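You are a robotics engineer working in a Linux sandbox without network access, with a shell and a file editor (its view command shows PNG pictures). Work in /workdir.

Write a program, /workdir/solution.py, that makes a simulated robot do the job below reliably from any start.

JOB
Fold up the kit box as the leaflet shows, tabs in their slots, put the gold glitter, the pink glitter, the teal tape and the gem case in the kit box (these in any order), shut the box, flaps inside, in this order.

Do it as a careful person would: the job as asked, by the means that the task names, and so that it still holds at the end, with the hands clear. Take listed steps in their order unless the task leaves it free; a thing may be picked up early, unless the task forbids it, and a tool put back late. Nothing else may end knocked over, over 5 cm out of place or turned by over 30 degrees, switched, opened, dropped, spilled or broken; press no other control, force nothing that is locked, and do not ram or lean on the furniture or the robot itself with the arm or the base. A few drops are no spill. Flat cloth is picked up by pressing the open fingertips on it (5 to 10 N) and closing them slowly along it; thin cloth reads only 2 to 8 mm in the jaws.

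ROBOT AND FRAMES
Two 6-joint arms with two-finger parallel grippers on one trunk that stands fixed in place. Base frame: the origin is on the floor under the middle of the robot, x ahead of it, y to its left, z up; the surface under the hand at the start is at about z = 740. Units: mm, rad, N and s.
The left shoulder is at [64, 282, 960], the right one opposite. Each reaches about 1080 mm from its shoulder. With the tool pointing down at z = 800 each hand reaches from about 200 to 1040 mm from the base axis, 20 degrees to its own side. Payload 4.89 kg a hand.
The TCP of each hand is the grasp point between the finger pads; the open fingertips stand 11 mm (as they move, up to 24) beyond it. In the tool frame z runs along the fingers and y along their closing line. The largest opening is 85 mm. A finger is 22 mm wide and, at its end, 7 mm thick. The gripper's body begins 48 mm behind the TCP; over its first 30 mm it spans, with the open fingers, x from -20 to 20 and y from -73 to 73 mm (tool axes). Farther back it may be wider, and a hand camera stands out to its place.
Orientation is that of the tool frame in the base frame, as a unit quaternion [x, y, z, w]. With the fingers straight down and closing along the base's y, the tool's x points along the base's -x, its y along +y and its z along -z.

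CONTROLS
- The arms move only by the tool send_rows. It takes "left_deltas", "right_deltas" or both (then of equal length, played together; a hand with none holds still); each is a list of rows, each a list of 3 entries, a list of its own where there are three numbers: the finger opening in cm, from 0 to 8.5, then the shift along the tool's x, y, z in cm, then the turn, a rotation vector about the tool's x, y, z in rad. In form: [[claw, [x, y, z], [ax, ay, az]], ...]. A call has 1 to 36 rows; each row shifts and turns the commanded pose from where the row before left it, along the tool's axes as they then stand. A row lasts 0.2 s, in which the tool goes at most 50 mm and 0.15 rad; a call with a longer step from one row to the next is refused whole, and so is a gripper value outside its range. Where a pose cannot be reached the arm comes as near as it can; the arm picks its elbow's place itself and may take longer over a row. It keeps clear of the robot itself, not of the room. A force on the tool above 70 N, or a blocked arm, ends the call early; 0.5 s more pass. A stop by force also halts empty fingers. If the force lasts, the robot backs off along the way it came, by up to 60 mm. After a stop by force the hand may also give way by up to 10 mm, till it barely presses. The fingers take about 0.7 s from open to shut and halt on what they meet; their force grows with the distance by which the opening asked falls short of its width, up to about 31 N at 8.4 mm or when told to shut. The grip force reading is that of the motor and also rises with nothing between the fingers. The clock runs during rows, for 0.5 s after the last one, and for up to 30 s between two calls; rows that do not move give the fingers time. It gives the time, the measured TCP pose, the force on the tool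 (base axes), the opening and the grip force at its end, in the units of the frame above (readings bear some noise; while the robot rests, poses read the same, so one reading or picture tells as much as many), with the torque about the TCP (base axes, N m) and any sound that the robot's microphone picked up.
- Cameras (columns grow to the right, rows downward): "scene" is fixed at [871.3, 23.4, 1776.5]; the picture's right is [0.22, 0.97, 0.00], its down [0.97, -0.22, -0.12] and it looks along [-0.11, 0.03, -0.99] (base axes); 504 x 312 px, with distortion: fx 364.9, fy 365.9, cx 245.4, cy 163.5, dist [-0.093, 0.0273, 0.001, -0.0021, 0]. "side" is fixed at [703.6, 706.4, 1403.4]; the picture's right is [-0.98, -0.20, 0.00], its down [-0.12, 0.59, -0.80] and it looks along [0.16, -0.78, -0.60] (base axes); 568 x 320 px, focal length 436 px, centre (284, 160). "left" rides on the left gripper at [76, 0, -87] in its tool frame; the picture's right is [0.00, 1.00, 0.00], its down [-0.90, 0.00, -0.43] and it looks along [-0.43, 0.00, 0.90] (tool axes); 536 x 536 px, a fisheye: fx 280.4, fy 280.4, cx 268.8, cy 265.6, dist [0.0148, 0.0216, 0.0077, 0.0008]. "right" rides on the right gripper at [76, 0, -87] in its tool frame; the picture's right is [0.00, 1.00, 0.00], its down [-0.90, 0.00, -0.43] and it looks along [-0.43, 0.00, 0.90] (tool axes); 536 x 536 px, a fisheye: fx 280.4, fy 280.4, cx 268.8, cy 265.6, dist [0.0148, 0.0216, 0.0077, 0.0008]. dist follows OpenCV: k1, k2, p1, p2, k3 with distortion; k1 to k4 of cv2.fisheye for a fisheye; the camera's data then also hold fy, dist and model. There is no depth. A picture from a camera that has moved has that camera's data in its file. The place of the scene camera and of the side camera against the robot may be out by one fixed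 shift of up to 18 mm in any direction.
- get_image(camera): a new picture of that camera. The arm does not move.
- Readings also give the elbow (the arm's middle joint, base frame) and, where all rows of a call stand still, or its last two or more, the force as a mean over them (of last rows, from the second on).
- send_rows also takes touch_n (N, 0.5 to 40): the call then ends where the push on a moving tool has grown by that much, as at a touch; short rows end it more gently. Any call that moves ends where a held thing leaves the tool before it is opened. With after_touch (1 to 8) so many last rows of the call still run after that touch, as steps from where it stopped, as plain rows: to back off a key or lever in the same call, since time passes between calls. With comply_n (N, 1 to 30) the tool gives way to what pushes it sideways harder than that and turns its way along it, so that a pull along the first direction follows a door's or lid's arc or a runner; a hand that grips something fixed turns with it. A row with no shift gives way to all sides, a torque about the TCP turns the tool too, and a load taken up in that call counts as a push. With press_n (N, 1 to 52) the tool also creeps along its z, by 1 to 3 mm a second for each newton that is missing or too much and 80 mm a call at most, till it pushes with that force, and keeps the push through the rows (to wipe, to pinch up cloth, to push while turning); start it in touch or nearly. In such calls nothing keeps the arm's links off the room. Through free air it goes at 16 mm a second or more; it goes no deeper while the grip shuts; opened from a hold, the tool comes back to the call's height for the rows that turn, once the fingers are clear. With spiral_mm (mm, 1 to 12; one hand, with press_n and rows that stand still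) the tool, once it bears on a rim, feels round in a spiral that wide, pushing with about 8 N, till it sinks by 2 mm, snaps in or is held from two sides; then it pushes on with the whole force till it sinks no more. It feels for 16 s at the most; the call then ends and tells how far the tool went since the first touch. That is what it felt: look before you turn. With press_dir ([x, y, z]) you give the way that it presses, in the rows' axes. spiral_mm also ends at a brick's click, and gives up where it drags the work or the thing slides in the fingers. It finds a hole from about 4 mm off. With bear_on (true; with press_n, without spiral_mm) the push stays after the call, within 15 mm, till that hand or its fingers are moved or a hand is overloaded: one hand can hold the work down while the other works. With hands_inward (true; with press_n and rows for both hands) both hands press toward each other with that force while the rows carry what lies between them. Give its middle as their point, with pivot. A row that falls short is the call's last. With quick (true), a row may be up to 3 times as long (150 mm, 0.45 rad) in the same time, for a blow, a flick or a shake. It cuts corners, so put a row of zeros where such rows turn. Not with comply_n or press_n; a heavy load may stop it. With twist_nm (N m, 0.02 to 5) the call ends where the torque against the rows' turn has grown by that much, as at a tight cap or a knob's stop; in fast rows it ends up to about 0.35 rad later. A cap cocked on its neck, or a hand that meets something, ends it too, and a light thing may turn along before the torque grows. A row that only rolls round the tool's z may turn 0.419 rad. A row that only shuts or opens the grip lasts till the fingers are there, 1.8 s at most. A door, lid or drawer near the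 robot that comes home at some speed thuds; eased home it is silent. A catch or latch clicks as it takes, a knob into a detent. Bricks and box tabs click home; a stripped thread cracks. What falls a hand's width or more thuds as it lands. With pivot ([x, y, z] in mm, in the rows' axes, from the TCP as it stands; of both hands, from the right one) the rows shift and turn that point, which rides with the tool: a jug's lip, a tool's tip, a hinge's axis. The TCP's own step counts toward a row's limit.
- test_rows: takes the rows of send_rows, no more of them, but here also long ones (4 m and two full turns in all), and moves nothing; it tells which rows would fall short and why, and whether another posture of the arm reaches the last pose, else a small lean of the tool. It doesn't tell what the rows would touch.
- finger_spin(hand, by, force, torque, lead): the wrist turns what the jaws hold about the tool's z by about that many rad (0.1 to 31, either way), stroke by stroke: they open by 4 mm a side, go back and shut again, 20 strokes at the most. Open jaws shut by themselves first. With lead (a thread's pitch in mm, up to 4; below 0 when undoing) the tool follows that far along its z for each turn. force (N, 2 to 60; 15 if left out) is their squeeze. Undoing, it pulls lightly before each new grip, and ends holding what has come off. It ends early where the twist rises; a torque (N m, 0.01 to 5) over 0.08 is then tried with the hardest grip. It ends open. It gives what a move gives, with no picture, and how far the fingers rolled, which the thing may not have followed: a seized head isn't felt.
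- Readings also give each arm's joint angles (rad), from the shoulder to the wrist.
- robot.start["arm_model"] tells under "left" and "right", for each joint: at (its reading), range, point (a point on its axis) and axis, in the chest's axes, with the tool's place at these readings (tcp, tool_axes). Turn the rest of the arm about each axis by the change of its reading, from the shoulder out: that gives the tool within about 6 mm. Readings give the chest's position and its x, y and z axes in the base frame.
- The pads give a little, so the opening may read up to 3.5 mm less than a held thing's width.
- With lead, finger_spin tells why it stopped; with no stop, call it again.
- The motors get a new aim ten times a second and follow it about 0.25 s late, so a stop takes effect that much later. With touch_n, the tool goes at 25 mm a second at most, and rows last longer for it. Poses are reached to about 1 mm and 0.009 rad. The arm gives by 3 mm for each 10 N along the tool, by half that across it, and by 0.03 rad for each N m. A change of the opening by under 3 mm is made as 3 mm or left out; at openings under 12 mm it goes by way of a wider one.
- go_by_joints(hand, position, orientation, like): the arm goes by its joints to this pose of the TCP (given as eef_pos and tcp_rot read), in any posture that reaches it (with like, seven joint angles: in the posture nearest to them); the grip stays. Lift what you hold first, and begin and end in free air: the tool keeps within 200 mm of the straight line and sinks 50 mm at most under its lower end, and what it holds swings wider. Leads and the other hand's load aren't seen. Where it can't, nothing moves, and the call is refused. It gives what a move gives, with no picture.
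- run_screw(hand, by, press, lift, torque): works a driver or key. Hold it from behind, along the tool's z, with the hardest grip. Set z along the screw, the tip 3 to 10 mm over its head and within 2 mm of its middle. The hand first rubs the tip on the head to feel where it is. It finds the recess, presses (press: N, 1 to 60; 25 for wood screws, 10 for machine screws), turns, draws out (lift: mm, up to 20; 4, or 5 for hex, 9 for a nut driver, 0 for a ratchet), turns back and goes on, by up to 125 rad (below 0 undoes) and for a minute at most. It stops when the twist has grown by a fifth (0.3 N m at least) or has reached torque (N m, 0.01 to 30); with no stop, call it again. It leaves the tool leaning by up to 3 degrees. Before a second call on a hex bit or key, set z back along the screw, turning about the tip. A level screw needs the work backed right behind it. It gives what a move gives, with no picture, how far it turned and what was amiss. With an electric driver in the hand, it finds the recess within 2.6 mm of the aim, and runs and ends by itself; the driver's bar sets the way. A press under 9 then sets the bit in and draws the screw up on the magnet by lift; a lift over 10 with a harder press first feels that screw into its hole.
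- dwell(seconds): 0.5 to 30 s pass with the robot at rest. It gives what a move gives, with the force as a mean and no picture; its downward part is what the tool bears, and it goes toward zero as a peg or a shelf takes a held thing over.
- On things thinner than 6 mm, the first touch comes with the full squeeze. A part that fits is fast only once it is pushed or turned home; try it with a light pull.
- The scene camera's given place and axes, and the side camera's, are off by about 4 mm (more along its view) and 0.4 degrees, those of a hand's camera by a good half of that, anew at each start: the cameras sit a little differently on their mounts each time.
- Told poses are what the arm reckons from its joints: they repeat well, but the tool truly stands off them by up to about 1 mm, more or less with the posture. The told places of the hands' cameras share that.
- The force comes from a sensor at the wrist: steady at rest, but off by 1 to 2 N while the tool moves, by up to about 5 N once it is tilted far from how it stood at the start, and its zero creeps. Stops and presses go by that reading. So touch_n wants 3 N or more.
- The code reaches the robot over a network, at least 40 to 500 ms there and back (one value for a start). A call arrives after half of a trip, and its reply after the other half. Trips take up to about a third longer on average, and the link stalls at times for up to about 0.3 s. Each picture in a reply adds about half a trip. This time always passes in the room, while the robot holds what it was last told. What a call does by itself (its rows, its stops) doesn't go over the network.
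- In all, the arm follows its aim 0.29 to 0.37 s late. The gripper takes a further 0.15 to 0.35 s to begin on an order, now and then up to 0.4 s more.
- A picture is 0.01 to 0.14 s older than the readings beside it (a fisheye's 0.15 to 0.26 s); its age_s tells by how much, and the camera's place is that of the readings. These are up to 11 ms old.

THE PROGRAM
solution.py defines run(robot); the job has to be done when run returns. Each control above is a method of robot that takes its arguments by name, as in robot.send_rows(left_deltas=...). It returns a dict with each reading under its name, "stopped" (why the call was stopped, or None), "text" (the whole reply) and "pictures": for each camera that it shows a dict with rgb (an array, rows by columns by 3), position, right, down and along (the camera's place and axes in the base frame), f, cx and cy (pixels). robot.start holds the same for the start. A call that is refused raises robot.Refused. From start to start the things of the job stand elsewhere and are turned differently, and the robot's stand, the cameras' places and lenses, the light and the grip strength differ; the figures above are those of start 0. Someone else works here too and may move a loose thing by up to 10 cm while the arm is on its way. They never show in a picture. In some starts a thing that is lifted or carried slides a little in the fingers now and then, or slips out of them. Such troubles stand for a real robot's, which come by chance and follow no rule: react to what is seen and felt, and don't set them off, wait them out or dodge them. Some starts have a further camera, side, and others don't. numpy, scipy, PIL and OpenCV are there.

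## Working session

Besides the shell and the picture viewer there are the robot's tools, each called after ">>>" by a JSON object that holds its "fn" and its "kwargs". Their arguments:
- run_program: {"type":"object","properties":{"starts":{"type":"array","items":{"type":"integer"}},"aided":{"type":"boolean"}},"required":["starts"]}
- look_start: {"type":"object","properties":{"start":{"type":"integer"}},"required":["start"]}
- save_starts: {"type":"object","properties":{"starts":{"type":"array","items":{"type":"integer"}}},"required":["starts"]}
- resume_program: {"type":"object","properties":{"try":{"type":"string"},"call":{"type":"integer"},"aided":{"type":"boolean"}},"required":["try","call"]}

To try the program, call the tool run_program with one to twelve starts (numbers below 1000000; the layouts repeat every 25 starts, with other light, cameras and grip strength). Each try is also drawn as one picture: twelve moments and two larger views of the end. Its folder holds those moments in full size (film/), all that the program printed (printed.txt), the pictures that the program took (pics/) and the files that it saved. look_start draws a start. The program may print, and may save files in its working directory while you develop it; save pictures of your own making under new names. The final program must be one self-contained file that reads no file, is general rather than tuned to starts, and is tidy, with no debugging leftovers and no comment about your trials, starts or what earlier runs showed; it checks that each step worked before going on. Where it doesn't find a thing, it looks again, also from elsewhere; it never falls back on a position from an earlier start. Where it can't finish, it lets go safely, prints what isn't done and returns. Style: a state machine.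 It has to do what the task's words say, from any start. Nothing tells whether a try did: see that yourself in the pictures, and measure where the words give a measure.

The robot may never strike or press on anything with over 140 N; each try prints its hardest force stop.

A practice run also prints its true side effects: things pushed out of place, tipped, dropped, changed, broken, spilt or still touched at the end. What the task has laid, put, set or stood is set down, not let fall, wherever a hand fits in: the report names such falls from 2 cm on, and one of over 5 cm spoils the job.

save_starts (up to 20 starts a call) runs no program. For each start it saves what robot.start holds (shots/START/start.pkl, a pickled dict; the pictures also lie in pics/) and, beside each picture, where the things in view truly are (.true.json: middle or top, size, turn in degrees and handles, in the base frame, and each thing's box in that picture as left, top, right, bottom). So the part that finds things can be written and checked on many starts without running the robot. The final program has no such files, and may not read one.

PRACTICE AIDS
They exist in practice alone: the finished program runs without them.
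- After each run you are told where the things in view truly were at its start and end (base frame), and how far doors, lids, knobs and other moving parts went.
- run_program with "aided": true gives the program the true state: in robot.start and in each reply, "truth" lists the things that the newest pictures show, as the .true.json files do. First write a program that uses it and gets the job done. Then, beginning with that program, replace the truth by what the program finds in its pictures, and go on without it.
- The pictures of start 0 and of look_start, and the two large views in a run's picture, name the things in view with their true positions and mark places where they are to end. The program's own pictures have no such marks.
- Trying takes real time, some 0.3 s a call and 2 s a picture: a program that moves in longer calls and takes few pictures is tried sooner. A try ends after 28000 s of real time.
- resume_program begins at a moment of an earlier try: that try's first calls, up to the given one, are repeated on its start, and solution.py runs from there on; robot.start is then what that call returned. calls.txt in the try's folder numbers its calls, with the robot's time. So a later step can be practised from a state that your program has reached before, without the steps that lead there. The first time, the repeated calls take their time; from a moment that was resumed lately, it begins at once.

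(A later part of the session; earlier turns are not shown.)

```bash
cd /workdir; sed -n 1000,1479p solution.py
```

```text
    def roll_inner_wall(self):
        """Rolls the inner wall down behind the front wall, till both are pinched. The fingertip
        keeps to one spot of the card, since it would jam rather than slide."""
        arms, front = self.arms, self.front
        for angles in (12, 90), (13, 106), (15, 120), (27, 120), (38, 120), (48, 120), (57, 120):
            y, z = on_inner_wall(*angles)
            arms.move({front: [self.astride_pose((-70, z), (y, z))]}, speed=25, rest=2)
            if np.linalg.norm(arms.force(front)) > 22:
                raise Trouble("the inner wall does not pass the ears")
        arms.pinch(front, 6, 13, "the doubled front wall")

    def unfolded(self, kind, least):
        return [end for end in (NEAR, FAR) if self.folds[paired(kind, end)] < least]

    # -- packing

    def choose_grasp(self, thing, spot, hands=tuple(HANDS)):
        """The grasp within reach that leans least and comes most squarely at the board."""
        length, width, _ = thing.size
        inward = self.board.axes[:, 0] * -np.sign(self.board.axes[0, 0])
        first, step = (self.board.heading, 10) if length == width else (spot.heading, 90)
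        choices = []
        for turn in range(0, 360, step):
            back = np.array([sin(first + turn), -cos(first + turn), 0])
            askew = np.degrees(np.arccos(np.clip(back @ inward, -1, 1)))
            cost = 0.7 * askew + 60 * sum(back @ way > cos(25) for way in self.failed_ways)
            span, depth = (width, length) if turn % 180 else (length, width)
            for lean in range(10, 58, 2) if back[0] < 0.3 else ():
                height = 2 + FINGER * sin(lean)
                beyond = (14 - height) * sin(lean) / cos(lean)
                tip = np.array([*spot.place, spot.support + height]) - beyond * back
                pose = BASE.tool(tip, back, lean, width=span)
                edge = (depth / 2 - beyond, -height)
                choices += [(cost + lean + self.arms.stretch(hand, pose) / 1000,
                             Grasp(hand, pose, back, lean, depth / 2, edge))
                            for hand in hands
                            if self.arms.stretch(hand, pose) < self.arms.MAX_STRETCH - 8]
        if not choices:
            raise Trouble("a thing lies out of reach")
        return min(choices, key=lambda choice: choice[0])[1]

    def place_pose(self, thing, grasp, above):
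        """The hand stands more upright in the box than at the grasp, so the thing comes down on its
        far edge and then tips flat."""
        if abs(thing.place[0]) < 20:
            back = EY
        else:
            back = EX * np.sign(self.box.axes[1, 0]) * HANDS[grasp.hand]
        lean = max(0, grasp.lean - 28)
        tilt, (ahead, up) = grasp.lean - lean, grasp.edge
        ahead, up = ahead * cos(tilt) + up * sin(tilt), up * cos(tilt) - ahead * sin(tilt)
        tip = np.array([*thing.place, 3 - up + above]) - (grasp.radius - ahead) * back
        return self.box.tool(tip, back, lean, width=grasp.pose.width)

    def slide_thing(self, name, spot, goal):
        """Both fingertips, too far apart to enter the tape's hole, press lightly on a thing's top
        and slide it to an (x, y) of the box. They go a little farther, since the thing lags."""
        arms, hand = self.arms, "left" if spot.place[1] > 0 else "right"
        start = self.box.from_base([*spot.place, TABLE])[:2]
        stroke = goal - start + np.clip(0.4 * (goal - start), -10, 10)
        if name in self.packed:
            start = np.clip(start, [-57, -40], [57, 42])
        end = arms.nearest(hand, (self.box.tool([*start + stroke, 100], EY, lean, width=18)
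                                  for lean in range(0, 40, 5)))

        def at(height):
            return end._replace(position=end.position - self.box.axes @ [*stroke, 100 - height])

        self.slides[name] += 1
        arms.move({hand: [at(100), at(62)], other_hand(hand): [self.park_pose(other_hand(hand))]})
        arms.move({hand: [at(8)]}, touch_n=4, rest=0)
        arms.press(4, hand)
        arms.press(4, hand, self.box.axes @ [*stroke, 0])
        arms.rise(80, hand)
        arms.rise(215, hand)
        self.look()

    def misplaced(self, name):
        """Whether a thing in the box lies where another is to go, or where the flaps go."""
        thing, spot = THINGS[name], self.packed[name]
        corners = self.box.from_base(thing_corners(thing, spot))
        off_place = np.linalg.norm(corners.mean(0)[:2] - thing.place) > 12
        return (np.abs(corners[:, 0]).max() > 79 or corners[:, 1].min() < -52
                or off_place and len(self.packed) < len(THINGS))

    def put_in(self, name, spot):
        """Looks at a thing from close by, picks it up and sets it down at its place in the box."""
        arms, thing = self.arms, THINGS[name]
        grasp = self.choose_grasp(thing, spot)
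        hand = grasp.hand
        over = arms.nearest(hand, (backed(grasp, up, 70, 140 - up) for up in range(0, 150, 10)))
        arms.move({hand: [over], other_hand(hand): [self.park_pose(other_hand(hand))]}, rest=2)
        spot = self.find_again(hand, name, spot, 110)
        grasp = self.choose_grasp(thing, spot, [hand])
        wide = grasp.pose.width + 18
        arms.move({hand: [backed(grasp, 70, wide), backed(grasp, 30, wide)]}, rest=2)
        arms.settle(hand)
        self.find_again(hand, name, spot, 7)
        self.failed_ways.append(grasp.back)
        arms.lower({hand: [backed(grasp, 0, wide)]})
        arms.pinch(hand, 14, wide - 6, f"the {name}")
        self.grasp, self.failed_ways, held = grasp, [], arms.opening(hand)

        def placing(above):
            return self.place_pose(thing, grasp, above)._replace(width=0)

        arms.move({hand: [backed(grasp, 60, 0), placing(66)]}, speed=120, carrying=True)
        arms.move({hand: [placing(-8)]}, touch_n=4, carrying=True, rest=0)
        if arms.aim[hand].position[2] > placing(26).position[2]:
            raise Trouble(f"the {name} met something on its way into the box")
        self.grasp = None
        arms.grip(held + 10, hand)
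        arms.rise(215, hand)
        self.look()

    # -- shutting

    def corner_pose(self, y, z, lean=15):
        """The leading corners of the front hand's fingers are at (y, z)."""
        tip = [0, y - FINGER * cos(lean), z - FINGER * sin(lean)]
        return self.box.tool(tip, -EY, lean, width=40)

    def finger_pose(self, y, z):
        """The leading fingertip of the rear hand, which is wide open, is at (y, z)."""
        reach = WIDE / 2 + 7
        return self.box.tool([0, y + reach * cos(42), z - reach * sin(42)], -EX, 42, EY, WIDE)

    def clamp_pose(self, angle):
        """One finger is on the lid, which stands at this angle, the other behind the back wall."""
        lean = np.degrees(np.arccos((1.8 * cos(angle) - 10.5 * sin(angle) - 1.5) / WIDE)) - angle
        tip = [0, 68.3 - WIDE / 2 * cos(lean), 41 + WIDE / 2 * sin(lean)]
        return self.box.tool(tip, -EX, lean, EY, WIDE)

    def lower_lid(self):
        """While the front hand holds the box, the rear one stands the back wall up, then bends the
        lid over, so that the wings come down inside the ears."""
        arms, front, rear = self.arms, self.front, self.rear

        def on_back(angle):
            return self.finger_pose(66.5 + 155 * cos(angle) + 1.5 * sin(angle),
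                                    1.5 + 155 * sin(angle) - 1.5 * cos(angle))

        def on_lid(angle, radius):
            return self.finger_pose(66.5 - radius * sin(angle) + 1.5 * cos(angle),
                                    51.5 + radius * cos(angle) + 1.5 * sin(angle))

        arms.move({front: [self.corner_pose(-70, 100, 45), self.corner_pose(-47.4, 74, 45)],
                   rear: [self.finger_pose(250, 150), on_back(30)]})
        arms.settle(front, rear)
        arms.press(12, front)
        self.expect({"back wall": 45, "lid": 35})
        arms.move({rear: [on_back(a) for a in (45, 60, 75, 88)]
                   + [on_lid(10, 100), on_lid(25, 95), on_lid(40, 90), self.clamp_pose(54)]},
                  speed=55)
        if arms.force(front)[2] < 5:
            raise Trouble("the box slid from under the fingers")
        arms.move({front: [arms.shifted(front, 9 * EZ)]})
        arms.move({front: [arms.shifted(front, self.box.axes @ [0, -60, 5])]})
        arms.settle(front)

    def tuck_flap(self):
        """The front hand bends the flap in behind the front wall while the lid comes down."""
        arms, front, rear = self.arms, self.front, self.rear

        def corners(*way):
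            return [self.corner_pose(y, z) for y, z in way]

        arms.move({rear: [self.clamp_pose(62)]}, speed=30)
        arms.move({front: corners((-110, 114), (-78, 112))})
        arms.move({front: corners((-68, 96), (-62, 88), (-56, 83), (-48, 80))}, speed=30)
        arms.move({rear: [self.clamp_pose(a) for a in (66, 70, 76, 81)],
                   front: corners((-48, 73), (-48, 67), (-51, 62), (-55, 61))}, speed=20)
        arms.move({front: corners((-90, 70))}, speed=50)
        arms.move({rear: [self.clamp_pose(a) for a in (86, 91)]}, speed=20)

    def level_lid(self):
        """Presses the lid's front end level with the walls. It resists if the flap is not in."""
        arms, front = self.arms, self.front

        def at(height):
            return self.corner_pose(-26 - 0.7 * (height - 53), height + 2 * FINGER * sin(35), 35)

        arms.move({front: [at(130), at(100)]})
        resisted = arms.move({front: [at(54)]}, touch_n=3)
        height = self.tip(front)[2] - FINGER * sin(35)
        arms.move({front: [at(130)]})
        return not resisted or height < 56.5

    # -- the states

    def survey(self):
        """Finds the flat blank and the things, and chooses where to work."""
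        for back in 100, 200, 0:
            self.park(back)
            scene = self.arms.picture("scene")
            rough = self.eyes.search_box(scene, self.folds, 1)
            if rough:
                break
        else:
            raise Trouble("the blank is not in sight")
        side = 1 if sin(rough.heading) > 0 else -1
        self.box = Frame(rough.x, rough.y, rough.heading, side)
        self.front, self.rear = ("right", "left") if side == 1 else ("left", "right")
        self.look()
        self.eyes.align_scene(rough, self.box)
        places = np.array([self.locate(name).place for name in THINGS])
        along = np.linalg.svd(places - places.mean(0))[2][0]
        self.board = Frame(*places.mean(0), np.degrees(np.arctan2(along[1], along[0])))
        self.work_x = min(745, places[:, 0].min() - 205)
        self.roomy_x = min(820, places[:, 0].min() - 178)
        return "lay_blank"

    def lay_blank(self):
        """Both hands take the blank lightly between its ends and slide it to the work place."""
        arms, goal = self.arms, self.blank_place()
        ends = {self.front: (-170.5 - 7, -1), self.rear: (282 + 7, 1)}
        lean = 20 if abs(cos(self.box.heading)) > cos(45) else 0
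        farther = self.front if cos(self.box.heading) < 0 else self.rear
        level = {}

        def at(box, hand, gap, height):
            """Where the blank points at the robot, the hands lean for reach and for room."""
            y, outward = ends[hand]
            toward, corner = (-outward * EY, 7) if hand == farther else (EX, FINGER)
            return box.tool([0, y + outward * gap, height + corner * sin(lean)], -EX, lean, toward)

        arms.move({hand: [at(self.box, hand, 10, 70)] for hand in ends})
        arms.lower({hand: [at(self.box, hand, 10, 6)] for hand in ends})
        arms.settle(*ends)
        for hand in ends:
            on_table = arms.move({hand: [at(self.box, hand, 10, -7)]}, speed=8, rest=0, touch_n=3)
            above = arms.measured(hand).position - at(self.box, hand, 10, 0).position
            level[hand] = above[2] - 0.6 if on_table else 0.0
        arms.move({hand: [at(self.box, hand, 10, level[hand]), at(self.box, hand, -2, level[hand])]
                   for hand in ends}, speed=25)
        arms.move({hand: [at(step, hand, -2, level[hand]) for step in self.box.steps_to(goal)]
                   for hand in ends}, speed=60)
        rode_up = any(arms.tip(hand)[2] - TABLE - level[hand] > 1.6 + FINGER * sin(lean)
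                      for hand in ends)
        arms.move({hand: [at(goal, hand, 8, level[hand] + 1), at(goal, hand, 8, 70)]
                   for hand in ends}, speed=100)
        self.box = goal
        self.look(felt=None if rode_up else 1)
        return "fold_sides"

    def fold_sides(self):
        if self.astray(self.blank_place()):
            return "lay_blank"
        if not self.unfolded("side", 70):
            return "fold_front_ears"
        end = self.unfolded("side", 70)[0]
        flat = self.folds[paired("side", end)] == 0
        self.pin(self.rear, -18 * end, 15, 40, 30, self.box.tool([100 * end, -60, 110]))
        self.fold_panel(self.front, paired("side", end), -5, 50, -EX, 152, 14, rest=83)
        self.arms.rise(100, self.rear)
        self.folds.update({paired(kind, end): -12 for kind in ("front ear", "back ear")})
        self.box = self.box.moved(dx=1)  # the pressing hand draws the card along a little
        self.look(felt=0 if flat else None)
        return "fold_sides"

    def fold_front_ears(self):
        if self.astray(self.blank_place()):
            return "lay_blank"
        ends = self.unfolded("front ear", 70)
        if not ends:
            return "fold_front_wall"
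        self.pin(self.rear, 0, 45, 25, 30, self.ear_pose(ends[0], -1, 0, 0, 26, 90))
        for end in ends:
            self.fold_ear(self.front, end, -1, 150, 0)
        self.arms.rise(100, self.rear)
        self.look()
        return "fold_front_ears"

    def fold_front_wall(self):
        """Raises the front wall against the ears, rolls the inner wall over them and presses
        its tabs into the slots."""
        arms, front, rear = self.arms, self.front, self.rear
        if self.folds["front wall"] > 80:
            self.folds.update(dict.fromkeys(LOCKED_BY_TABS, 90))
            return "fold_back_ears"
        if self.folds["front wall"] < 12 and self.astray(self.blank_place()):
            return "lay_blank"
        self.pin(rear, 0, 45, 25, 30, self.box.tool([0, -190, 110], -EY))
        if self.folds["front wall"] < 12:
            self.crease_flat_wall()
        hooked = self.folds["inner wall"] > 54
        self.expect({"front wall": 45, "inner wall": 58})
        if hooked:
            self.raise_hooked_wall()
        else:
            self.raise_open_wall()
        self.roll_inner_wall()

        def over_ridge(y, height):
            return self.box.tool([-62 + FINGER * cos(40), y, height + FINGER * sin(40)], -EX, 40)

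        arms.rise(80, rear)
        ridge = self.tip(front)[1] + 4
        arms.move({rear: [over_ridge(30, 85), over_ridge(ridge, 72)]})
        arms.lower({rear: [over_ridge(ridge, 62)]})
        arms.clicks = 0
        for _ in range(4):
            arms.press(42, rear)
            arms.move({front: [arms.shifted(front, self.box.axes @ [0, -3, 0])]}, speed=15)
            arms.grip(13, front)
            arms.wait(0.5)
            if arms.clicks >= 2:
                break
            arms.press(12, rear)
            arms.grip(0, front)
        arms.rise(85, rear)
        if arms.clicks < 2:
            self.pin(rear, 0, 45, 25, 30, arms.aim[front])
            raise Trouble("the tabs did not click into their slots")
        self.folds.update(dict.fromkeys(LOCKED_BY_TABS, 90))
        arms.move({rear: [self.box.tool([0, 150, 120])]})
        self.release_front_wall()
        self.look()
        return "fold_front_wall"

    def fold_back_ears(self):
        ends = self.unfolded("back ear", 76)
        if not ends:
            return "fold_wings"
        self.pinch_front_wall(self.box.tool([60, 170, 110]))
        self.carry(self.work_place())
        for end in reversed(ends):
            self.fold_ear(self.rear, end, 1, 155, 15)
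        self.release_front_wall()
        self.look()
        return "fold_back_ears"

    def fold_wings(self):
        """The wings are set a little past upright, so that they find their own way into the box."""
        if not self.unfolded("wing", 80):
            return "fold_flap"
        end = self.unfolded("wing", 80)[-1]
        self.bring(self.work_place(self.roomy_x if end == NEAR else self.work_x))
        self.pin(self.front, 0, 160, 40, 20, self.box.tool([130 * end, 235, 110]))
        self.fold_panel(self.rear, paired("wing", end), 198, 43.5, -EX, 160, 10, rest=94)
        self.arms.rise(110, self.front)
        self.look()
        return "fold_wings"

    def fold_flap(self):
        """The flap is creased only lightly: its spring is what keeps the lid shut."""
        if self.folds["flap"] > 40:
            return "raise_back_wall"
        self.bring(self.work_place(np.clip(self.box.x, self.work_x, self.roomy_x)))
        self.pin(self.front, 0, 160, 40, 20, self.box.tool([0, 303, 100], EY))
        self.fold_panel(self.rear, "flap", 0, 42.4, EY, 115, 0.5, rest=60)
        self.arms.rise(110, self.front)
        self.look()
        return "fold_flap"

    def raise_back_wall(self):
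        """Raises the back wall against its ears, then turns the open lid out of the arms' way."""
        if self.folds["back wall"] > 28:
            return "pack"
        arms, rear = self.arms, self.rear

        def by_wing(angle, width=0, above=0):
            tip = [-81, 66.5 + 125 * cos(angle) - (17 + above) * sin(angle),
                   1.5 + 125 * sin(angle) + (17 + above) * cos(angle)]
            return self.box.tool(tip, EY, 40 - angle)._replace(width=width)

        def under_lid(angle, away=0, above=0):
            """The fingers slide toward the lid's end as it rises, which keeps the lid straight."""
            overlap, slope = 28 - angle / 5, max(angle, 45)
            y = 66.5 + 174 * cos(angle) + 1.5 * sin(angle) - overlap * cos(slope) + away
            z = 1.5 + 174 * sin(angle) - 1.5 * cos(angle) - overlap * sin(slope) + above
            return self.box.tool([0, y + FINGER * cos(45), z - FINGER * sin(45)], EY, 45)

        self.pinch_front_wall(self.box.tool([-40, 220, 150], EY))
        self.carry(self.work_place())
        creased = self.folds["back wall"] > 14
        self.expect({"back wall": 42, "lid": 2})
        if not creased:
            arms.move({rear: [by_wing(0, 30, 45)]})
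            arms.lower({rear: [by_wing(0, 30)]})
            arms.pinch(rear, 1, 8, "the wing")
            arms.move({rear: [by_wing(a) for a in range(5, 56, 10)]}, speed=60, carrying=True)
            arms.wait(4)
            arms.move({rear: [by_wing(a) for a in (45, 35, 25)]}, speed=60, carrying=True)
            arms.grip(30, rear)
        arms.rise(150, rear)
        arms.move({rear: [under_lid(12, 60, 140), under_lid(12, 60, 40)]})
        arms.lower({rear: [under_lid(12, 60, 4)]})
        arms.move({rear: [under_lid(a) for a in np.linspace(12, 93, 10)]}, speed=60)
        arms.wait(5)
        arms.move({rear: [under_lid(a) for a in np.linspace(85, 35, 6)] + [under_lid(35, 70, 40)]},
                  speed=100, rest=0)
        arms.move({rear: [self.park_pose(rear)]})
        self.carry(self.packing_place())
        self.release_front_wall()
        arms.rise(215, self.front)
        self.look()
        return "raise_back_wall"

    def pack(self):
        """Puts the next thing in the box. One that lies badly, in the box or too close beside it
        for the fingers, is first slid to a better place."""
        for name, spot in self.packed.items():
            if self.misplaced(name) and self.slides[name] < 3:
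                self.slide_thing(name, spot, THINGS[name].place)
                return "pack"
        name = next((name for name in THINGS if name not in self.packed), None)
        if name is None:
            return "shut_lid"
        if self.astray(self.packing_place()):
            self.bring(self.packing_place())
            self.arms.rise(215, self.front)
            self.look()
        spot = self.locate(name)
        place = self.box.from_base([*spot.place, TABLE])[:2]
        wall = np.clip(place, [-88, -68], [88, 200])
        if in_box(spot, self.box):
            self.packed[name] = spot
        elif 5 < np.linalg.norm(place - wall) < 58 and self.slides[name] < 3:
            self.slide_thing(name, spot, wall + 72 * unit(place - wall))
        else:
            self.put_in(name, spot)
        return "pack"

    def shut_lid(self):
        """Shuts the lid and holds it till its creases have settled."""
        arms, rear = self.arms, self.rear
        if self.folds["back wall"] + self.folds["lid"] > 170 and self.folds["flap"] > 70:
            return "done"
        if self.folds["lid"] > 30:
            return "give_up"  # the wings of a creased lid no longer clear the ears
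        self.bring(self.work_place())
        self.lower_lid()
        for _ in range(4):
            self.tuck_flap()
            if self.level_lid():
                break
        else:
            raise Trouble("the flap does not go in")
        self.expect({"back wall": 88, "lid": 92, "flap": 88})
        arms.wait(15)
        arms.move({rear: [arms.shifted(rear, self.box.axes @ [0, 10, 70])]}, speed=80)
        self.look()
        return "shut_lid"

    def recover(self):
        """After trouble: lets go, looks afresh and takes the broken-off step up again."""
        self.let_go()
        if self.step != "survey":
            self.look()
        return self.step

    def give_up(self):
        """Lets go and tells what is not done."""
        try:
            self.let_go()
        except (Trouble, self.arms.robot.Refused) as trouble:
            print(f"The hands could not be drawn back: {trouble}")
        missing = [f"putting the {name} in" for name in THINGS if name not in self.packed]
        folding = [] if self.step in ("pack", "shut_lid") else ["folding the box"]
        print("Not done: " + ", ".join(folding + missing + ["shutting the box"]) + ".")
        return "stopped"


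def run(robot):
    job, state, visits, troubles = Job(robot), "survey", Counter(), 0
    while state not in ("done", "stopped"):
        visits[state] += 1
        if visits[state] > MOST_VISITS.get(state, 8) or troubles > 3:
            state = "give_up"
        elif state not in ("recover", "give_up"):
            job.step = state
        try:
            state, troubles = getattr(job, state)(), 0
        except (Trouble, robot.Refused) as trouble:
            print(f"{state}: {trouble}")
            state, troubles = "recover", troubles + 1
    if state == "done":
        print("The box is folded, packed and shut.")
```

>>> {"fn": "run_program", "kwargs": {"starts": [100,101,102,103,104,105,106,107,108,109,110,111]}}

```text
start 100: the program ran to its end; ended at 944 s after 368 calls; force stops 0; side effects: none; picture: runs/062_start100/film.png
truly, at the start (base frame, mm): kit box middle [772.0, -138.0, 741.0], turned -3.0 degrees; gold glitter middle [981.0, 127.0, 758.0], turned -88.0 degrees; kit box inside top [772.0, -136.0, 743.0], turned -3.0 degrees; pink glitter middle [986.0, -23.0, 758.0], turned -88.0 degrees; teal tape middle [983.0, 52.0, 757.0], turned -88.0 degrees; gem case middle [988.0, -103.0, 757.0], turned -88.0 degrees; kit box left front ear middle [656.0, -225.0, 741.0], turned to -0.0 degrees (shut 90.0, open 0.0); kit box left side middle [660.0, -132.0, 741.0], turned to -0.0 degrees (shut 90.0, open 0.0); kit box inner wall middle [764.0, -286.0, 741.0], turned to -0.0 degrees (shut 90.0, open 0.0); kit box wall top middle [766.0, -258.0, 741.0], turned to -0.0 degrees (shut 90.0, open 0.0); kit box front wall middle [767.0, -230.0, 741.0], turned to -0.0 degrees (shut 90.0, open 0.0); kit box left lid wing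 middle [681.0, 48.0, 741.0], turned to 0.0 degrees (shut 90.0, open 0.0); kit box lid flap middle [785.0, 122.0, 741.0], turned to 0.0 degrees (shut 90.0, open 0.0); kit box left back ear middle [665.0, -41.0, 741.0], turned to 0.0 degrees (shut 90.0, open 0.0); kit box lid middle [781.0, 40.0, 741.0], turned to -0.0 degrees (shut 90.0, open 0.0); kit box right front ear middle [879.0, -236.0, 741.0], turned to -0.0 degrees (shut 90.0, open 0.0)
truly, at the end (base frame, mm): kit box middle [747.0, -109.0, 741.0], turned 0.0 degrees; gold glitter middle [750.0, -129.0, 753.0], turned 178.0 degrees; kit box inside top [747.0, -107.0, 743.0], turned 0.0 degrees; pink glitter middle [749.0, -79.0, 753.0], turned 179.0 degrees; teal tape middle [795.0, -100.0, 752.0], turned 88.0 degrees; gem case middle [705.0, -100.0, 752.0], turned -90.0 degrees; kit box wall top middle [746.0, -172.0, 791.0], turned to 92.4 degrees (shut 90.0, open 0.0); kit box lid middle [747.0, -102.0, 792.0], turned to 92.4 degrees (shut 90.0, open 0.0); kit box lid flap middle [746.0, -164.0, 771.0], turned to 87.2 degrees (shut 90.0, open 0.0); kit box front wall middle [746.0, -176.0, 767.0], turned to 89.4 degrees (shut 90.0, open 0.0); kit box inner wall middle [746.0, -168.0, 767.0], turned to 86.8 degrees (shut 90.0, open 0.0); kit box left front ear middle [689.0, -172.0, 767.0], turned to 89.6 degrees (shut 90.0, open 0.0); kit box back wall middle [747.0, -41.0, 767.0], turned to 87.4 degrees (shut 90.0, open 0.0); kit box right front ear middle [804.0, -172.0, 767.0], turned to 89.6 degrees (shut 90.0, open 0.0); kit box left back ear middle [688.0, -45.0, 767.0], turned to 89.4 degrees (shut 90.0, open 0.0); kit box right back ear middle [805.0, -45.0, 767.0], turned to 89.4 degrees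 (shut 90.0, open 0.0)
truly, parts that move: kit box left front ear turns from 90 (shut) to 0 (open) degrees: -0 at the start, -26 to 149.4 on the way, 89.6 at the end; kit box left side turns from 90 (shut) to 0 (open) degrees: -0 at the start, -0 to 145.5 on the way, 89.7 at the end; kit box inner wall turns from 90 (shut) to 0 (open) degrees: -0 at the start, -0 to 123.7 on the way, 86.8 at the end; kit box wall top turns from 90 (shut) to 0 (open) degrees: -0 at the start, -0 to 95.1 on the way, 92.4 at the end; kit box front wall turns from 90 (shut) to 0 (open) degrees: -0 at the start, -0.2 to 90.8 on the way, 89.4 at the end; kit box left lid wing turns from 90 (shut) to 0 (open) degrees: 0 at the start, 0 to 156.6 on the way, 90 at the end; kit box lid flap turns from 90 (shut) to 0 (open) degrees: 0 at the start, 0 to 113.7 on the way, 87.2 at the end; kit box left back ear turns from 90 (shut) to 0 (open) degrees: 0 at the start, -26 to 153.8 on the way, 89.4 at the end
The box is folded, packed and shut.

start 101: the program ran to its end; ended at 929 s after 380 calls; force stops 0; side effects: none; picture: runs/062_start101/film.png
truly, at the start (base frame, mm): kit box middle [773.0, -92.0, 741.0], turned 168.0 degrees; gold glitter middle [987.0, 189.0, 758.0], turned -94.0 degrees; kit box inside top [773.0, -94.0, 743.0], turned 168.0 degrees; pink glitter middle [976.0, 40.0, 758.0], turned -94.0 degrees; teal tape middle [981.0, 114.0, 757.0], turned -94.0 degrees; gem case middle [970.0, -40.0, 757.0], turned -94.0 degrees; kit box right lid wing middle [637.0, -249.0, 741.0], turned to 0.0 degrees (shut 90.0, open 0.0); kit box lid flap middle [720.0, -347.0, 741.0], turned to 0.0 degrees (shut 90.0, open 0.0); kit box lid middle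 [736.0, -267.0, 741.0], turned to -0.0 degrees (shut 90.0, open 0.0); kit box right back ear middle [645.0, -159.0, 741.0], turned to 0.0 degrees (shut 90.0, open 0.0); kit box back wall middle [754.0, -182.0, 741.0], turned to -0.0 degrees (shut 90.0, open 0.0); kit box left lid wing middle [834.0, -290.0, 741.0], turned to 0.0 degrees (shut 90.0, open 0.0); kit box right side middle [664.0, -69.0, 741.0], turned to -0.0 degrees (shut 90.0, open 0.0); kit box right front ear middle [683.0, 21.0, 741.0], turned to -0.0 degrees (shut 90.0, open 0.0); kit box left back ear middle [863.0, -204.0, 741.0], turned to 0.0 degrees (shut 90.0, open 0.0); kit box left side middle [882.0, -115.0, 741.0], turned to -0.0 degrees (shut 90.0, open 0.0)
truly, at the end (base frame, mm): kit box middle [748.0, 109.0, 741.0], turned -180.0 degrees; gold glitter middle [751.0, 137.0, 753.0], turned -1.0 degrees; kit box inside top [748.0, 107.0, 743.0], turned -180.0 degrees; pink glitter middle [751.0, 85.0, 753.0], turned -2.0 degrees; teal tape middle [800.0, 107.0, 752.0], turned -92.0 degrees; gem case middle [700.0, 105.0, 752.0], turned 90.0 degrees; kit box wall top middle [748.0, 173.0, 791.0], turned to 92.6 degrees (shut 90.0, open 0.0); kit box lid middle [748.0, 102.0, 790.0], turned to 93.8 degrees (shut 90.0, open 0.0); kit box front wall middle [748.0, 176.0, 767.0], turned to 89.4 degrees (shut 90.0, open 0.0); kit box lid flap middle [748.0, 164.0, 768.0], turned to 85.9 degrees (shut 90.0, open 0.0); kit box inner wall middle [748.0, 169.0, 767.0], turned to 86.6 degrees (shut 90.0, open 0.0); kit box right front ear middle [690.0, 172.0, 767.0], turned to 89.6 degrees (shut 90.0, open 0.0); kit box back wall middle [748.0, 41.0, 767.0], turned to 87.6 degrees (shut 90.0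, open 0.0); kit box left front ear middle [805.0, 173.0, 767.0], turned to 89.6 degrees (shut 90.0, open 0.0); kit box right back ear middle [689.0, 46.0, 767.0], turned to 89.4 degrees (shut 90.0, open 0.0); kit box left back ear middle [806.0, 46.0, 767.0], turned to 89.4 degrees (shut 90.0, open 0.0)
truly, parts that move: kit box right lid wing turns from 90 (shut) to 0 (open) degrees: 0 at the start, 0 to 157.9 on the way, 89.8 at the end; kit box lid flap turns from 90 (shut) to 0 (open) degrees: 0 at the start, 0 to 113.3 on the way, 85.9 at the end; kit box lid turns from 90 (shut) to 0 (open) degrees: -0 at the start, -0.5 to 93.8 on the way, 93.8 at the end; kit box right back ear turns from 90 (shut) to 0 (open) degrees: 0 at the start, -24.4 to 153.7 on the way, 89.4 at the end; kit box back wall turns from 90 (shut) to 0 (open) degrees: -0 at the start, -1.2 to 90.5 on the way, 87.6 at the end; kit box left lid wing turns from 90 (shut) to 0 (open) degrees: 0 at the start, 0 to 159.2 on the way, 94.6 at the end; kit box right side turns from 90 (shut) to 0 (open) degrees: -0 at the start, -0 to 144.9 on the way, 89.8 at the end; kit box right front ear turns from 90 (shut) to 0 (open) degrees: -0 at the start, -24.5 to 147.9 on the way, 89.6 at the end
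The box is folded, packed and shut.

start 102: the program ran to its end; ended at 831 s after 371 calls; force stops 0; side effects: none; picture: runs/062_start102/film.png
truly, at the start (base frame, mm): kit box middle [786.0, -73.0, 741.0], turned 6.0 degrees; gold glitter middle [999.0, 135.0, 758.0], turned -92.0 degrees; kit box inside top [786.0, -71.0, 743.0], turned 6.0 degrees; pink glitter middle [994.0, -15.0, 758.0], turned -92.0 degrees; teal tape middle [996.0, 60.0, 757.0], turned -92.0 degrees; gem case middle [991.0, -95.0, 757.0], turned -92.0 degrees; kit box left front ear middle [685.0, -177.0, 741.0], turned to -0.0 degrees (shut 90.0, open 0.0); kit box left side middle [675.0, -85.0, 741.0], turned to -0.0 degrees (shut 90.0, open 0.0); kit box left lid wing middle [667.0, 97.0, 741.0], turned to 0.0 degrees (shut 90.0, open 0.0); kit box wall top middle [798.0, -193.0, 741.0], turned to -0.0 degrees (shut 90.0, open 0.0); kit box inner wall middle [801.0, -220.0, 741.0], turned to -0.0 degrees (shut 90.0, open 0.0); kit box front wall middle [795.0, -164.0, 741.0], turned to -0.0 degrees (shut 90.0, open 0.0); kit box left back ear middle [666.0, 6.0, 741.0], turned to 0.0 degrees (shut 90.0, open 0.0); kit box lid flap middle [759.0, 186.0, 741.0], turned to 0.0 degrees (shut 90.0, open 0.0); kit box lid middle [768.0, 104.0, 741.0], turned to -0.0 degrees (shut 90.0, open 0.0); kit box back wall middle [777.0, 18.0, 741.0], turned to -0.0 degrees (shut 90.0, open 0.0)
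truly, at the end (base frame, mm): kit box middle [745.0, -108.0, 741.0], turned 0.0 degrees; gold glitter middle [748.0, -126.0, 753.0], turned -178.0 degrees; kit box inside top [745.0, -107.0, 743.0], turned 0.0 degrees; pink glitter middle [748.0, -78.0, 753.0], turned -178.0 degrees; teal tape middle [794.0, -98.0, 752.0], turned 92.0 degrees; gem case middle [704.0, -99.0, 752.0], turned -90.0 degrees; kit box wall top middle [745.0, -172.0, 791.0], turned to 92.6 degrees (shut 90.0, open 0.0); kit box lid middle [745.0, -101.0, 790.0], turned to 93.8 degrees (shut 90.0, open 0.0); kit box front wall middle [745.0, -175.0, 767.0], turned to 89.4 degrees (shut 90.0, open 0.0); kit box lid flap middle [745.0, -163.0, 768.0], turned to 85.9 degrees (shut 90.0, open 0.0); kit box inner wall middle [745.0, -168.0, 767.0], turned to 86.6 degrees (shut 90.0, open 0.0); kit box left front ear middle [688.0, -171.0, 767.0], turned to 89.6 degrees (shut 90.0, open 0.0); kit box back wall middle [746.0, -41.0, 767.0], turned to 87.6 degrees (shut 90.0, open 0.0); kit box right front ear middle [802.0, -172.0, 767.0], turned to 89.6 degrees (shut 90.0, open 0.0); kit box left back ear middle [687.0, -45.0, 767.0], turned to 89.4 degrees (shut 90.0, open 0.0); kit box right back ear middle [804.0, -45.0, 767.0], turned to 89.4 degrees (shut 90.0, open 0.0)
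truly, parts that move: kit box left front ear turns from 90 (shut) to 0 (open) degrees: -0 at the start, -24.5 to 147.5 on the way, 89.6 at the end; kit box left side turns from 90 (shut) to 0 (open) degrees: -0 at the start, -0 to 144.9 on the way, 89.8 at the end; kit box left lid wing turns from 90 (shut) to 0 (open) degrees: 0 at the start, 0 to 159.8 on the way, 90.3 at the end; kit box wall top turns from 90 (shut) to 0 (open) degrees: -0 at the start, -0 to 95.1 on the way, 92.6 at the end; kit box inner wall turns from 90 (shut) to 0 (open) degrees: -0 at the start, -0 to 123.3 on the way, 86.6 at the end; kit box front wall turns from 90 (shut) to 0 (open) degrees: -0 at the start, -0.2 to 90.7 on the way, 89.4 at the end; kit box left back ear turns from 90 (shut) to 0 (open) degrees: 0 at the start, -24.4 to 151.9 on the way, 89.4 at the end; kit box lid flap turns from 90 (shut) to 0 (open) degrees: 0 at the start, 0 to 114.3 on the way, 85.9 at the end
The box is folded, packed and shut.

start 103: the program ran to its end; ended at 827 s after 371 calls; force stops 0; side effects: none; picture: runs/062_start103/film.png
truly, at the start (base frame, mm): kit box middle [774.0, -114.0, 741.0], turned -17.0 degrees; gold glitter middle [1002.0, 64.0, 758.0], turned -97.0 degrees; kit box inside top [774.0, -112.0, 743.0], turned -17.0 degrees; pink glitter middle [984.0, -85.0, 758.0], turned -97.0 degrees; teal tape middle [993.0, -11.0, 757.0], turned -97.0 degrees; gem case middle [975.0, -164.0, 757.0], turned -97.0 degrees; kit box left lid wing middle [729.0, 88.0, 741.0], turned to 0.0 degrees (shut 90.0, open 0.0); kit box lid flap middle [848.0, 136.0, 741.0], turned to 0.0 degrees (shut 90.0, open 0.0); kit box left back ear middle [693.0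, 5.0, 741.0], turned to 0.0 degrees (shut 90.0, open 0.0); kit box lid middle [825.0, 57.0, 741.0], turned to -0.0 degrees (shut 90.0, open 0.0); kit box left front ear middle [641.0, -171.0, 741.0], turned to -0.0 degrees (shut 90.0, open 0.0); kit box back wall middle [800.0, -26.0, 741.0], turned to -0.0 degrees (shut 90.0, open 0.0); kit box left side middle [667.0, -82.0, 741.0], turned to -0.0 degrees (shut 90.0, open 0.0); kit box inner wall middle [732.0, -256.0, 741.0], turned to -0.0 degrees (shut 90.0, open 0.0); kit box wall top middle [740.0, -229.0, 741.0], turned to -0.0 degrees (shut 90.0, open 0.0); kit box front wall middle [748.0, -202.0, 741.0], turned to -0.0 degrees (shut 90.0, open 0.0)
truly, at the end (base frame, mm): kit box middle [744.0, -108.0, 741.0], turned 0.0 degrees; gold glitter middle [745.0, -134.0, 753.0], turned -179.0 degrees; kit box inside top [744.0, -106.0, 743.0], turned 0.0 degrees; pink glitter middle [745.0, -79.0, 753.0], turned -178.0 degrees; teal tape middle [792.0, -104.0, 752.0], turned 93.0 degrees; gem case middle [698.0, -104.0, 752.0], turned -90.0 degrees; kit box wall top middle [744.0, -171.0, 791.0], turned to 92.5 degrees (shut 90.0, open 0.0); kit box lid middle [744.0, -101.0, 791.0], turned to 93.2 degrees (shut 90.0, open 0.0); kit box lid flap middle [744.0, -163.0, 769.0], turned to 86.5 degrees (shut 90.0, open 0.0); kit box front wall middle [744.0, -175.0, 767.0], turned to 89.4 degrees (shut 90.0, open 0.0); kit box inner wall middle [744.0, -167.0, 767.0], turned to 86.7 degrees (shut 90.0, open 0.0); kit box left front ear middle [687.0, -171.0, 767.0], turned to 89.6 degrees (shut 90.0, open 0.0); kit box back wall middle [744.0, -40.0, 767.0], turned to 87.5 degrees (shut 90.0, open 0.0); kit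 box right front ear middle [801.0, -171.0, 767.0], turned to 89.6 degrees (shut 90.0, open 0.0); kit box left back ear middle [685.0, -44.0, 767.0], turned to 89.5 degrees (shut 90.0, open 0.0); kit box right back ear middle [803.0, -44.0, 767.0], turned to 89.4 degrees (shut 90.0, open 0.0)
truly, parts that move: kit box left lid wing turns from 90 (shut) to 0 (open) degrees: 0 at the start, 0 to 159.7 on the way, 90.5 at the end; kit box lid flap turns from 90 (shut) to 0 (open) degrees: 0 at the start, 0 to 115.5 on the way, 86.5 at the end; kit box left back ear turns from 90 (shut) to 0 (open) degrees: 0 at the start, -27.2 to 153.1 on the way, 89.5 at the end; kit box lid turns from 90 (shut) to 0 (open) degrees: -0 at the start, -0.4 to 93.2 on the way, 93.2 at the end; kit box left front ear turns from 90 (shut) to 0 (open) degrees: -0 at the start, -27.2 to 148.4 on the way, 89.6 at the end; kit box back wall turns from 90 (shut) to 0 (open) degrees: -0 at the start, -1.5 to 90.5 on the way, 87.5 at the end; kit box left side turns from 90 (shut) to 0 (open) degrees: -0 at the start, -0 to 145.9 on the way, 89.8 at the end; kit box inner wall turns from 90 (shut) to 0 (open) degrees: -0 at the start, -0 to 125 on the way, 86.7 at the end
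The box is folded, packed and shut.

start 104: the program ran to its end; ended at 808 s after 371 calls; force stops 0; side effects: none; picture: runs/062_start104/film.png
truly, at the start (base frame, mm): kit box middle [799.0, -6.0, 741.0], turned 9.0 degrees; gold glitter middle [1020.0, 170.0, 758.0], turned -90.0 degrees; kit box inside top [799.0, -4.0, 743.0], turned 9.0 degrees; pink glitter middle [1020.0, 20.0, 758.0], turned -90.0 degrees; teal tape middle [1020.0, 95.0, 757.0], turned -90.0 degrees; gem case middle [1020.0, -60.0, 757.0], turned -90.0 degrees; kit box left lid wing middle [672.0, 158.0, 741.0], turned to 0.0 degrees (shut 90.0, open 0.0); kit box lid flap middle [760.0, 252.0, 741.0], turned to 0.0 degrees (shut 90.0, open 0.0); kit box lid middle [772.0, 171.0, 741.0], turned to -0.0 degrees (shut 90.0, open 0.0); kit box left back ear middle [675.0, 68.0, 741.0], turned to 0.0 degrees (shut 90.0, open 0.0); kit box left front ear middle [703.0, -114.0, 741.0], turned to -0.0 degrees (shut 90.0, open 0.0); kit box back wall middle [785.0, 85.0, 741.0], turned to -0.0 degrees (shut 90.0, open 0.0); kit box right lid wing middle [871.0, 189.0, 741.0], turned to 0.0 degrees (shut 90.0, open 0.0); kit box left side middle [689.0, -22.0, 741.0], turned to -0.0 degrees (shut 90.0, open 0.0); kit box inner wall middle [821.0, -152.0, 741.0], turned to -0.0 degrees (shut 90.0, open 0.0); kit box right back ear middle [896.0, 101.0, 741.0], turned to 0.0 degrees (shut 90.0, open 0.0)
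truly, at the end (base frame, mm): kit box middle [746.0, -110.0, 741.0], turned 0.0 degrees; gold glitter middle [749.0, -130.0, 753.0], turned -180.0 degrees; kit box inside top [746.0, -108.0, 743.0], turned 0.0 degrees; pink glitter middle [747.0, -78.0, 753.0], turned -171.0 degrees; teal tape middle [797.0, -105.0, 752.0], turned 88.0 degrees; gem case middle [702.0, -106.0, 752.0], turned -90.0 degrees; kit box wall top middle [746.0, -173.0, 791.0], turned to 92.5 degrees (shut 90.0, open 0.0); kit box lid middle [746.0, -103.0, 792.0], turned to 92.4 degrees (shut 90.0, open 0.0); kit box lid flap middle [746.0, -165.0, 771.0], turned to 87.2 degrees (shut 90.0, open 0.0); kit box front wall middle [746.0, -177.0, 767.0], turned to 89.4 degrees (shut 90.0, open 0.0); kit box inner wall middle [746.0, -169.0, 767.0], turned to 86.7 degrees (shut 90.0, open 0.0); kit box left front ear middle [689.0, -173.0, 767.0], turned to 89.6 degrees (shut 90.0, open 0.0); kit box back wall middle [745.0, -42.0, 767.0], turned to 87.5 degrees (shut 90.0, open 0.0); kit box right front ear middle [803.0, -173.0, 767.0], turned to 89.6 degrees (shut 90.0, open 0.0); kit box left back ear middle [687.0, -47.0, 767.0], turned to 89.4 degrees (shut 90.0, open 0.0); kit box right back ear middle [804.0, -46.0, 767.0], turned to 89.4 degrees (shut 90.0, open 0.0)
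truly, parts that move: kit box left lid wing turns from 90 (shut) to 0 (open) degrees: 0 at the start, 0 to 157.6 on the way, 90.5 at the end; kit box lid flap turns from 90 (shut) to 0 (open) degrees: 0 at the start, 0 to 113.5 on the way, 87.2 at the end; kit box lid turns from 90 (shut) to 0 (open) degrees: -0 at the start, -0.3 to 92.4 on the way, 92.4 at the end; kit box left back ear turns from 90 (shut) to 0 (open) degrees: 0 at the start, -26.8 to 151.6 on the way, 89.4 at the end; kit box left front ear turns from 90 (shut) to 0 (open) degrees: -0 at the start, -26.9 to 146.8 on the way, 89.6 at the end; kit box back wall turns from 90 (shut) to 0 (open) degrees: -0 at the start, -1.2 to 90.5 on the way, 87.5 at the end; kit box right lid wing turns from 90 (shut) to 0 (open) degrees: 0 at the start, 0 to 158.7 on the way, 94.4 at the end; kit box left side turns from 90 (shut) to 0 (open) degrees: -0 at the start, -0 to 145.8 on the way, 89.8 at the end
The box is folded, packed and shut.

start 105: the program ran to its end; ended at 853 s after 369 calls; force stops 0; side effects: none; picture: runs/062_start105/film.png
truly, at the start (base frame, mm): kit box middle [728.0, 87.0, 741.0], turned -9.0 degrees; gold glitter middle [979.0, 210.0, 758.0], turned -89.0 degrees; kit box inside top [729.0, 89.0, 743.0], turned -9.0 degrees; pink glitter middle [982.0, 60.0, 758.0], turned -89.0 degrees; teal tape middle [981.0, 135.0, 757.0], turned -89.0 degrees; gem case middle [984.0, -20.0, 757.0], turned -89.0 degrees; kit box left lid wing middle [659.0, 282.0, 741.0], turned to 0.0 degrees (shut 90.0, open 0.0); kit box left back ear middle [633.0, 195.0, 741.0], turned to 0.0 degrees (shut 90.0, open 0.0); kit box left side middle [618.0, 105.0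, 741.0], turned to -0.0 degrees (shut 90.0, open 0.0); kit box lid middle [757.0, 263.0, 741.0], turned to -0.0 degrees (shut 90.0, open 0.0); kit box back wall middle [743.0, 178.0, 741.0], turned to -0.0 degrees (shut 90.0, open 0.0); kit box lid flap middle [771.0, 344.0, 741.0], turned to 0.0 degrees (shut 90.0, open 0.0); kit box left front ear middle [603.0, 14.0, 741.0], turned to -0.0 degrees (shut 90.0, open 0.0); kit box right lid wing middle [857.0, 250.0, 741.0], turned to 0.0 degrees (shut 90.0, open 0.0); kit box right back ear middle [853.0, 159.0, 741.0], turned to 0.0 degrees (shut 90.0, open 0.0); kit box front wall middle [713.0, -3.0, 741.0], turned to -0.0 degrees (shut 90.0, open 0.0)
truly, at the end (base frame, mm): kit box middle [745.0, -107.0, 741.0], turned 0.0 degrees; gold glitter middle [748.0, -135.0, 753.0], turned 178.0 degrees; kit box inside top [745.0, -106.0, 743.0], turned 0.0 degrees; pink glitter middle [747.0, -82.0, 753.0], turned 179.0 degrees; teal tape middle [793.0, -105.0, 752.0], turned 88.0 degrees; gem case middle [702.0, -104.0, 752.0], turned -91.0 degrees; kit box wall top middle [745.0, -171.0, 791.0], turned to 92.5 degrees (shut 90.0, open 0.0); kit box lid middle [745.0, -100.0, 790.0], turned to 93.5 degrees (shut 90.0, open 0.0); kit box lid flap middle [745.0, -162.0, 769.0], turned to 86.2 degrees (shut 90.0, open 0.0); kit box front wall middle [745.0, -174.0, 767.0], turned to 89.4 degrees (shut 90.0, open 0.0); kit box inner wall middle [745.0, -167.0, 767.0], turned to 86.6 degrees (shut 90.0, open 0.0); kit box left front ear middle [688.0, -171.0, 767.0], turned to 89.6 degrees (shut 90.0, open 0.0); kit box back wall middle [745.0, -40.0, 767.0], turned to 87.5 degrees (shut 90.0, open 0.0); kit box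 right front ear middle [802.0, -171.0, 767.0], turned to 89.6 degrees (shut 90.0, open 0.0); kit box left back ear middle [686.0, -44.0, 767.0], turned to 89.4 degrees (shut 90.0, open 0.0); kit box right back ear middle [804.0, -44.0, 767.0], turned to 89.4 degrees (shut 90.0, open 0.0)
truly, parts that move: kit box left lid wing turns from 90 (shut) to 0 (open) degrees: 0 at the start, 0 to 157.1 on the way, 90.4 at the end; kit box left back ear turns from 90 (shut) to 0 (open) degrees: 0 at the start, -26.4 to 151.5 on the way, 89.4 at the end; kit box left side turns from 90 (shut) to 0 (open) degrees: -0 at the start, -0 to 145.6 on the way, 89.8 at the end; kit box lid turns from 90 (shut) to 0 (open) degrees: -0 at the start, -1 to 93.5 on the way, 93.5 at the end; kit box back wall turns from 90 (shut) to 0 (open) degrees: -0 at the start, -1.3 to 90.5 on the way, 87.5 at the end; kit box lid flap turns from 90 (shut) to 0 (open) degrees: 0 at the start, 0 to 113.6 on the way, 86.2 at the end; kit box left front ear turns from 90 (shut) to 0 (open) degrees: -0 at the start, -26.5 to 149.1 on the way, 89.6 at the end; kit box right lid wing turns from 90 (shut) to 0 (open) degrees: 0 at the start, 0 to 158.9 on the way, 94.7 at the end
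The box is folded, packed and shut.

start 106: the program ran to its end; ended at 890 s after 369 calls; force stops 0; side effects: none; picture: runs/062_start106/film.png
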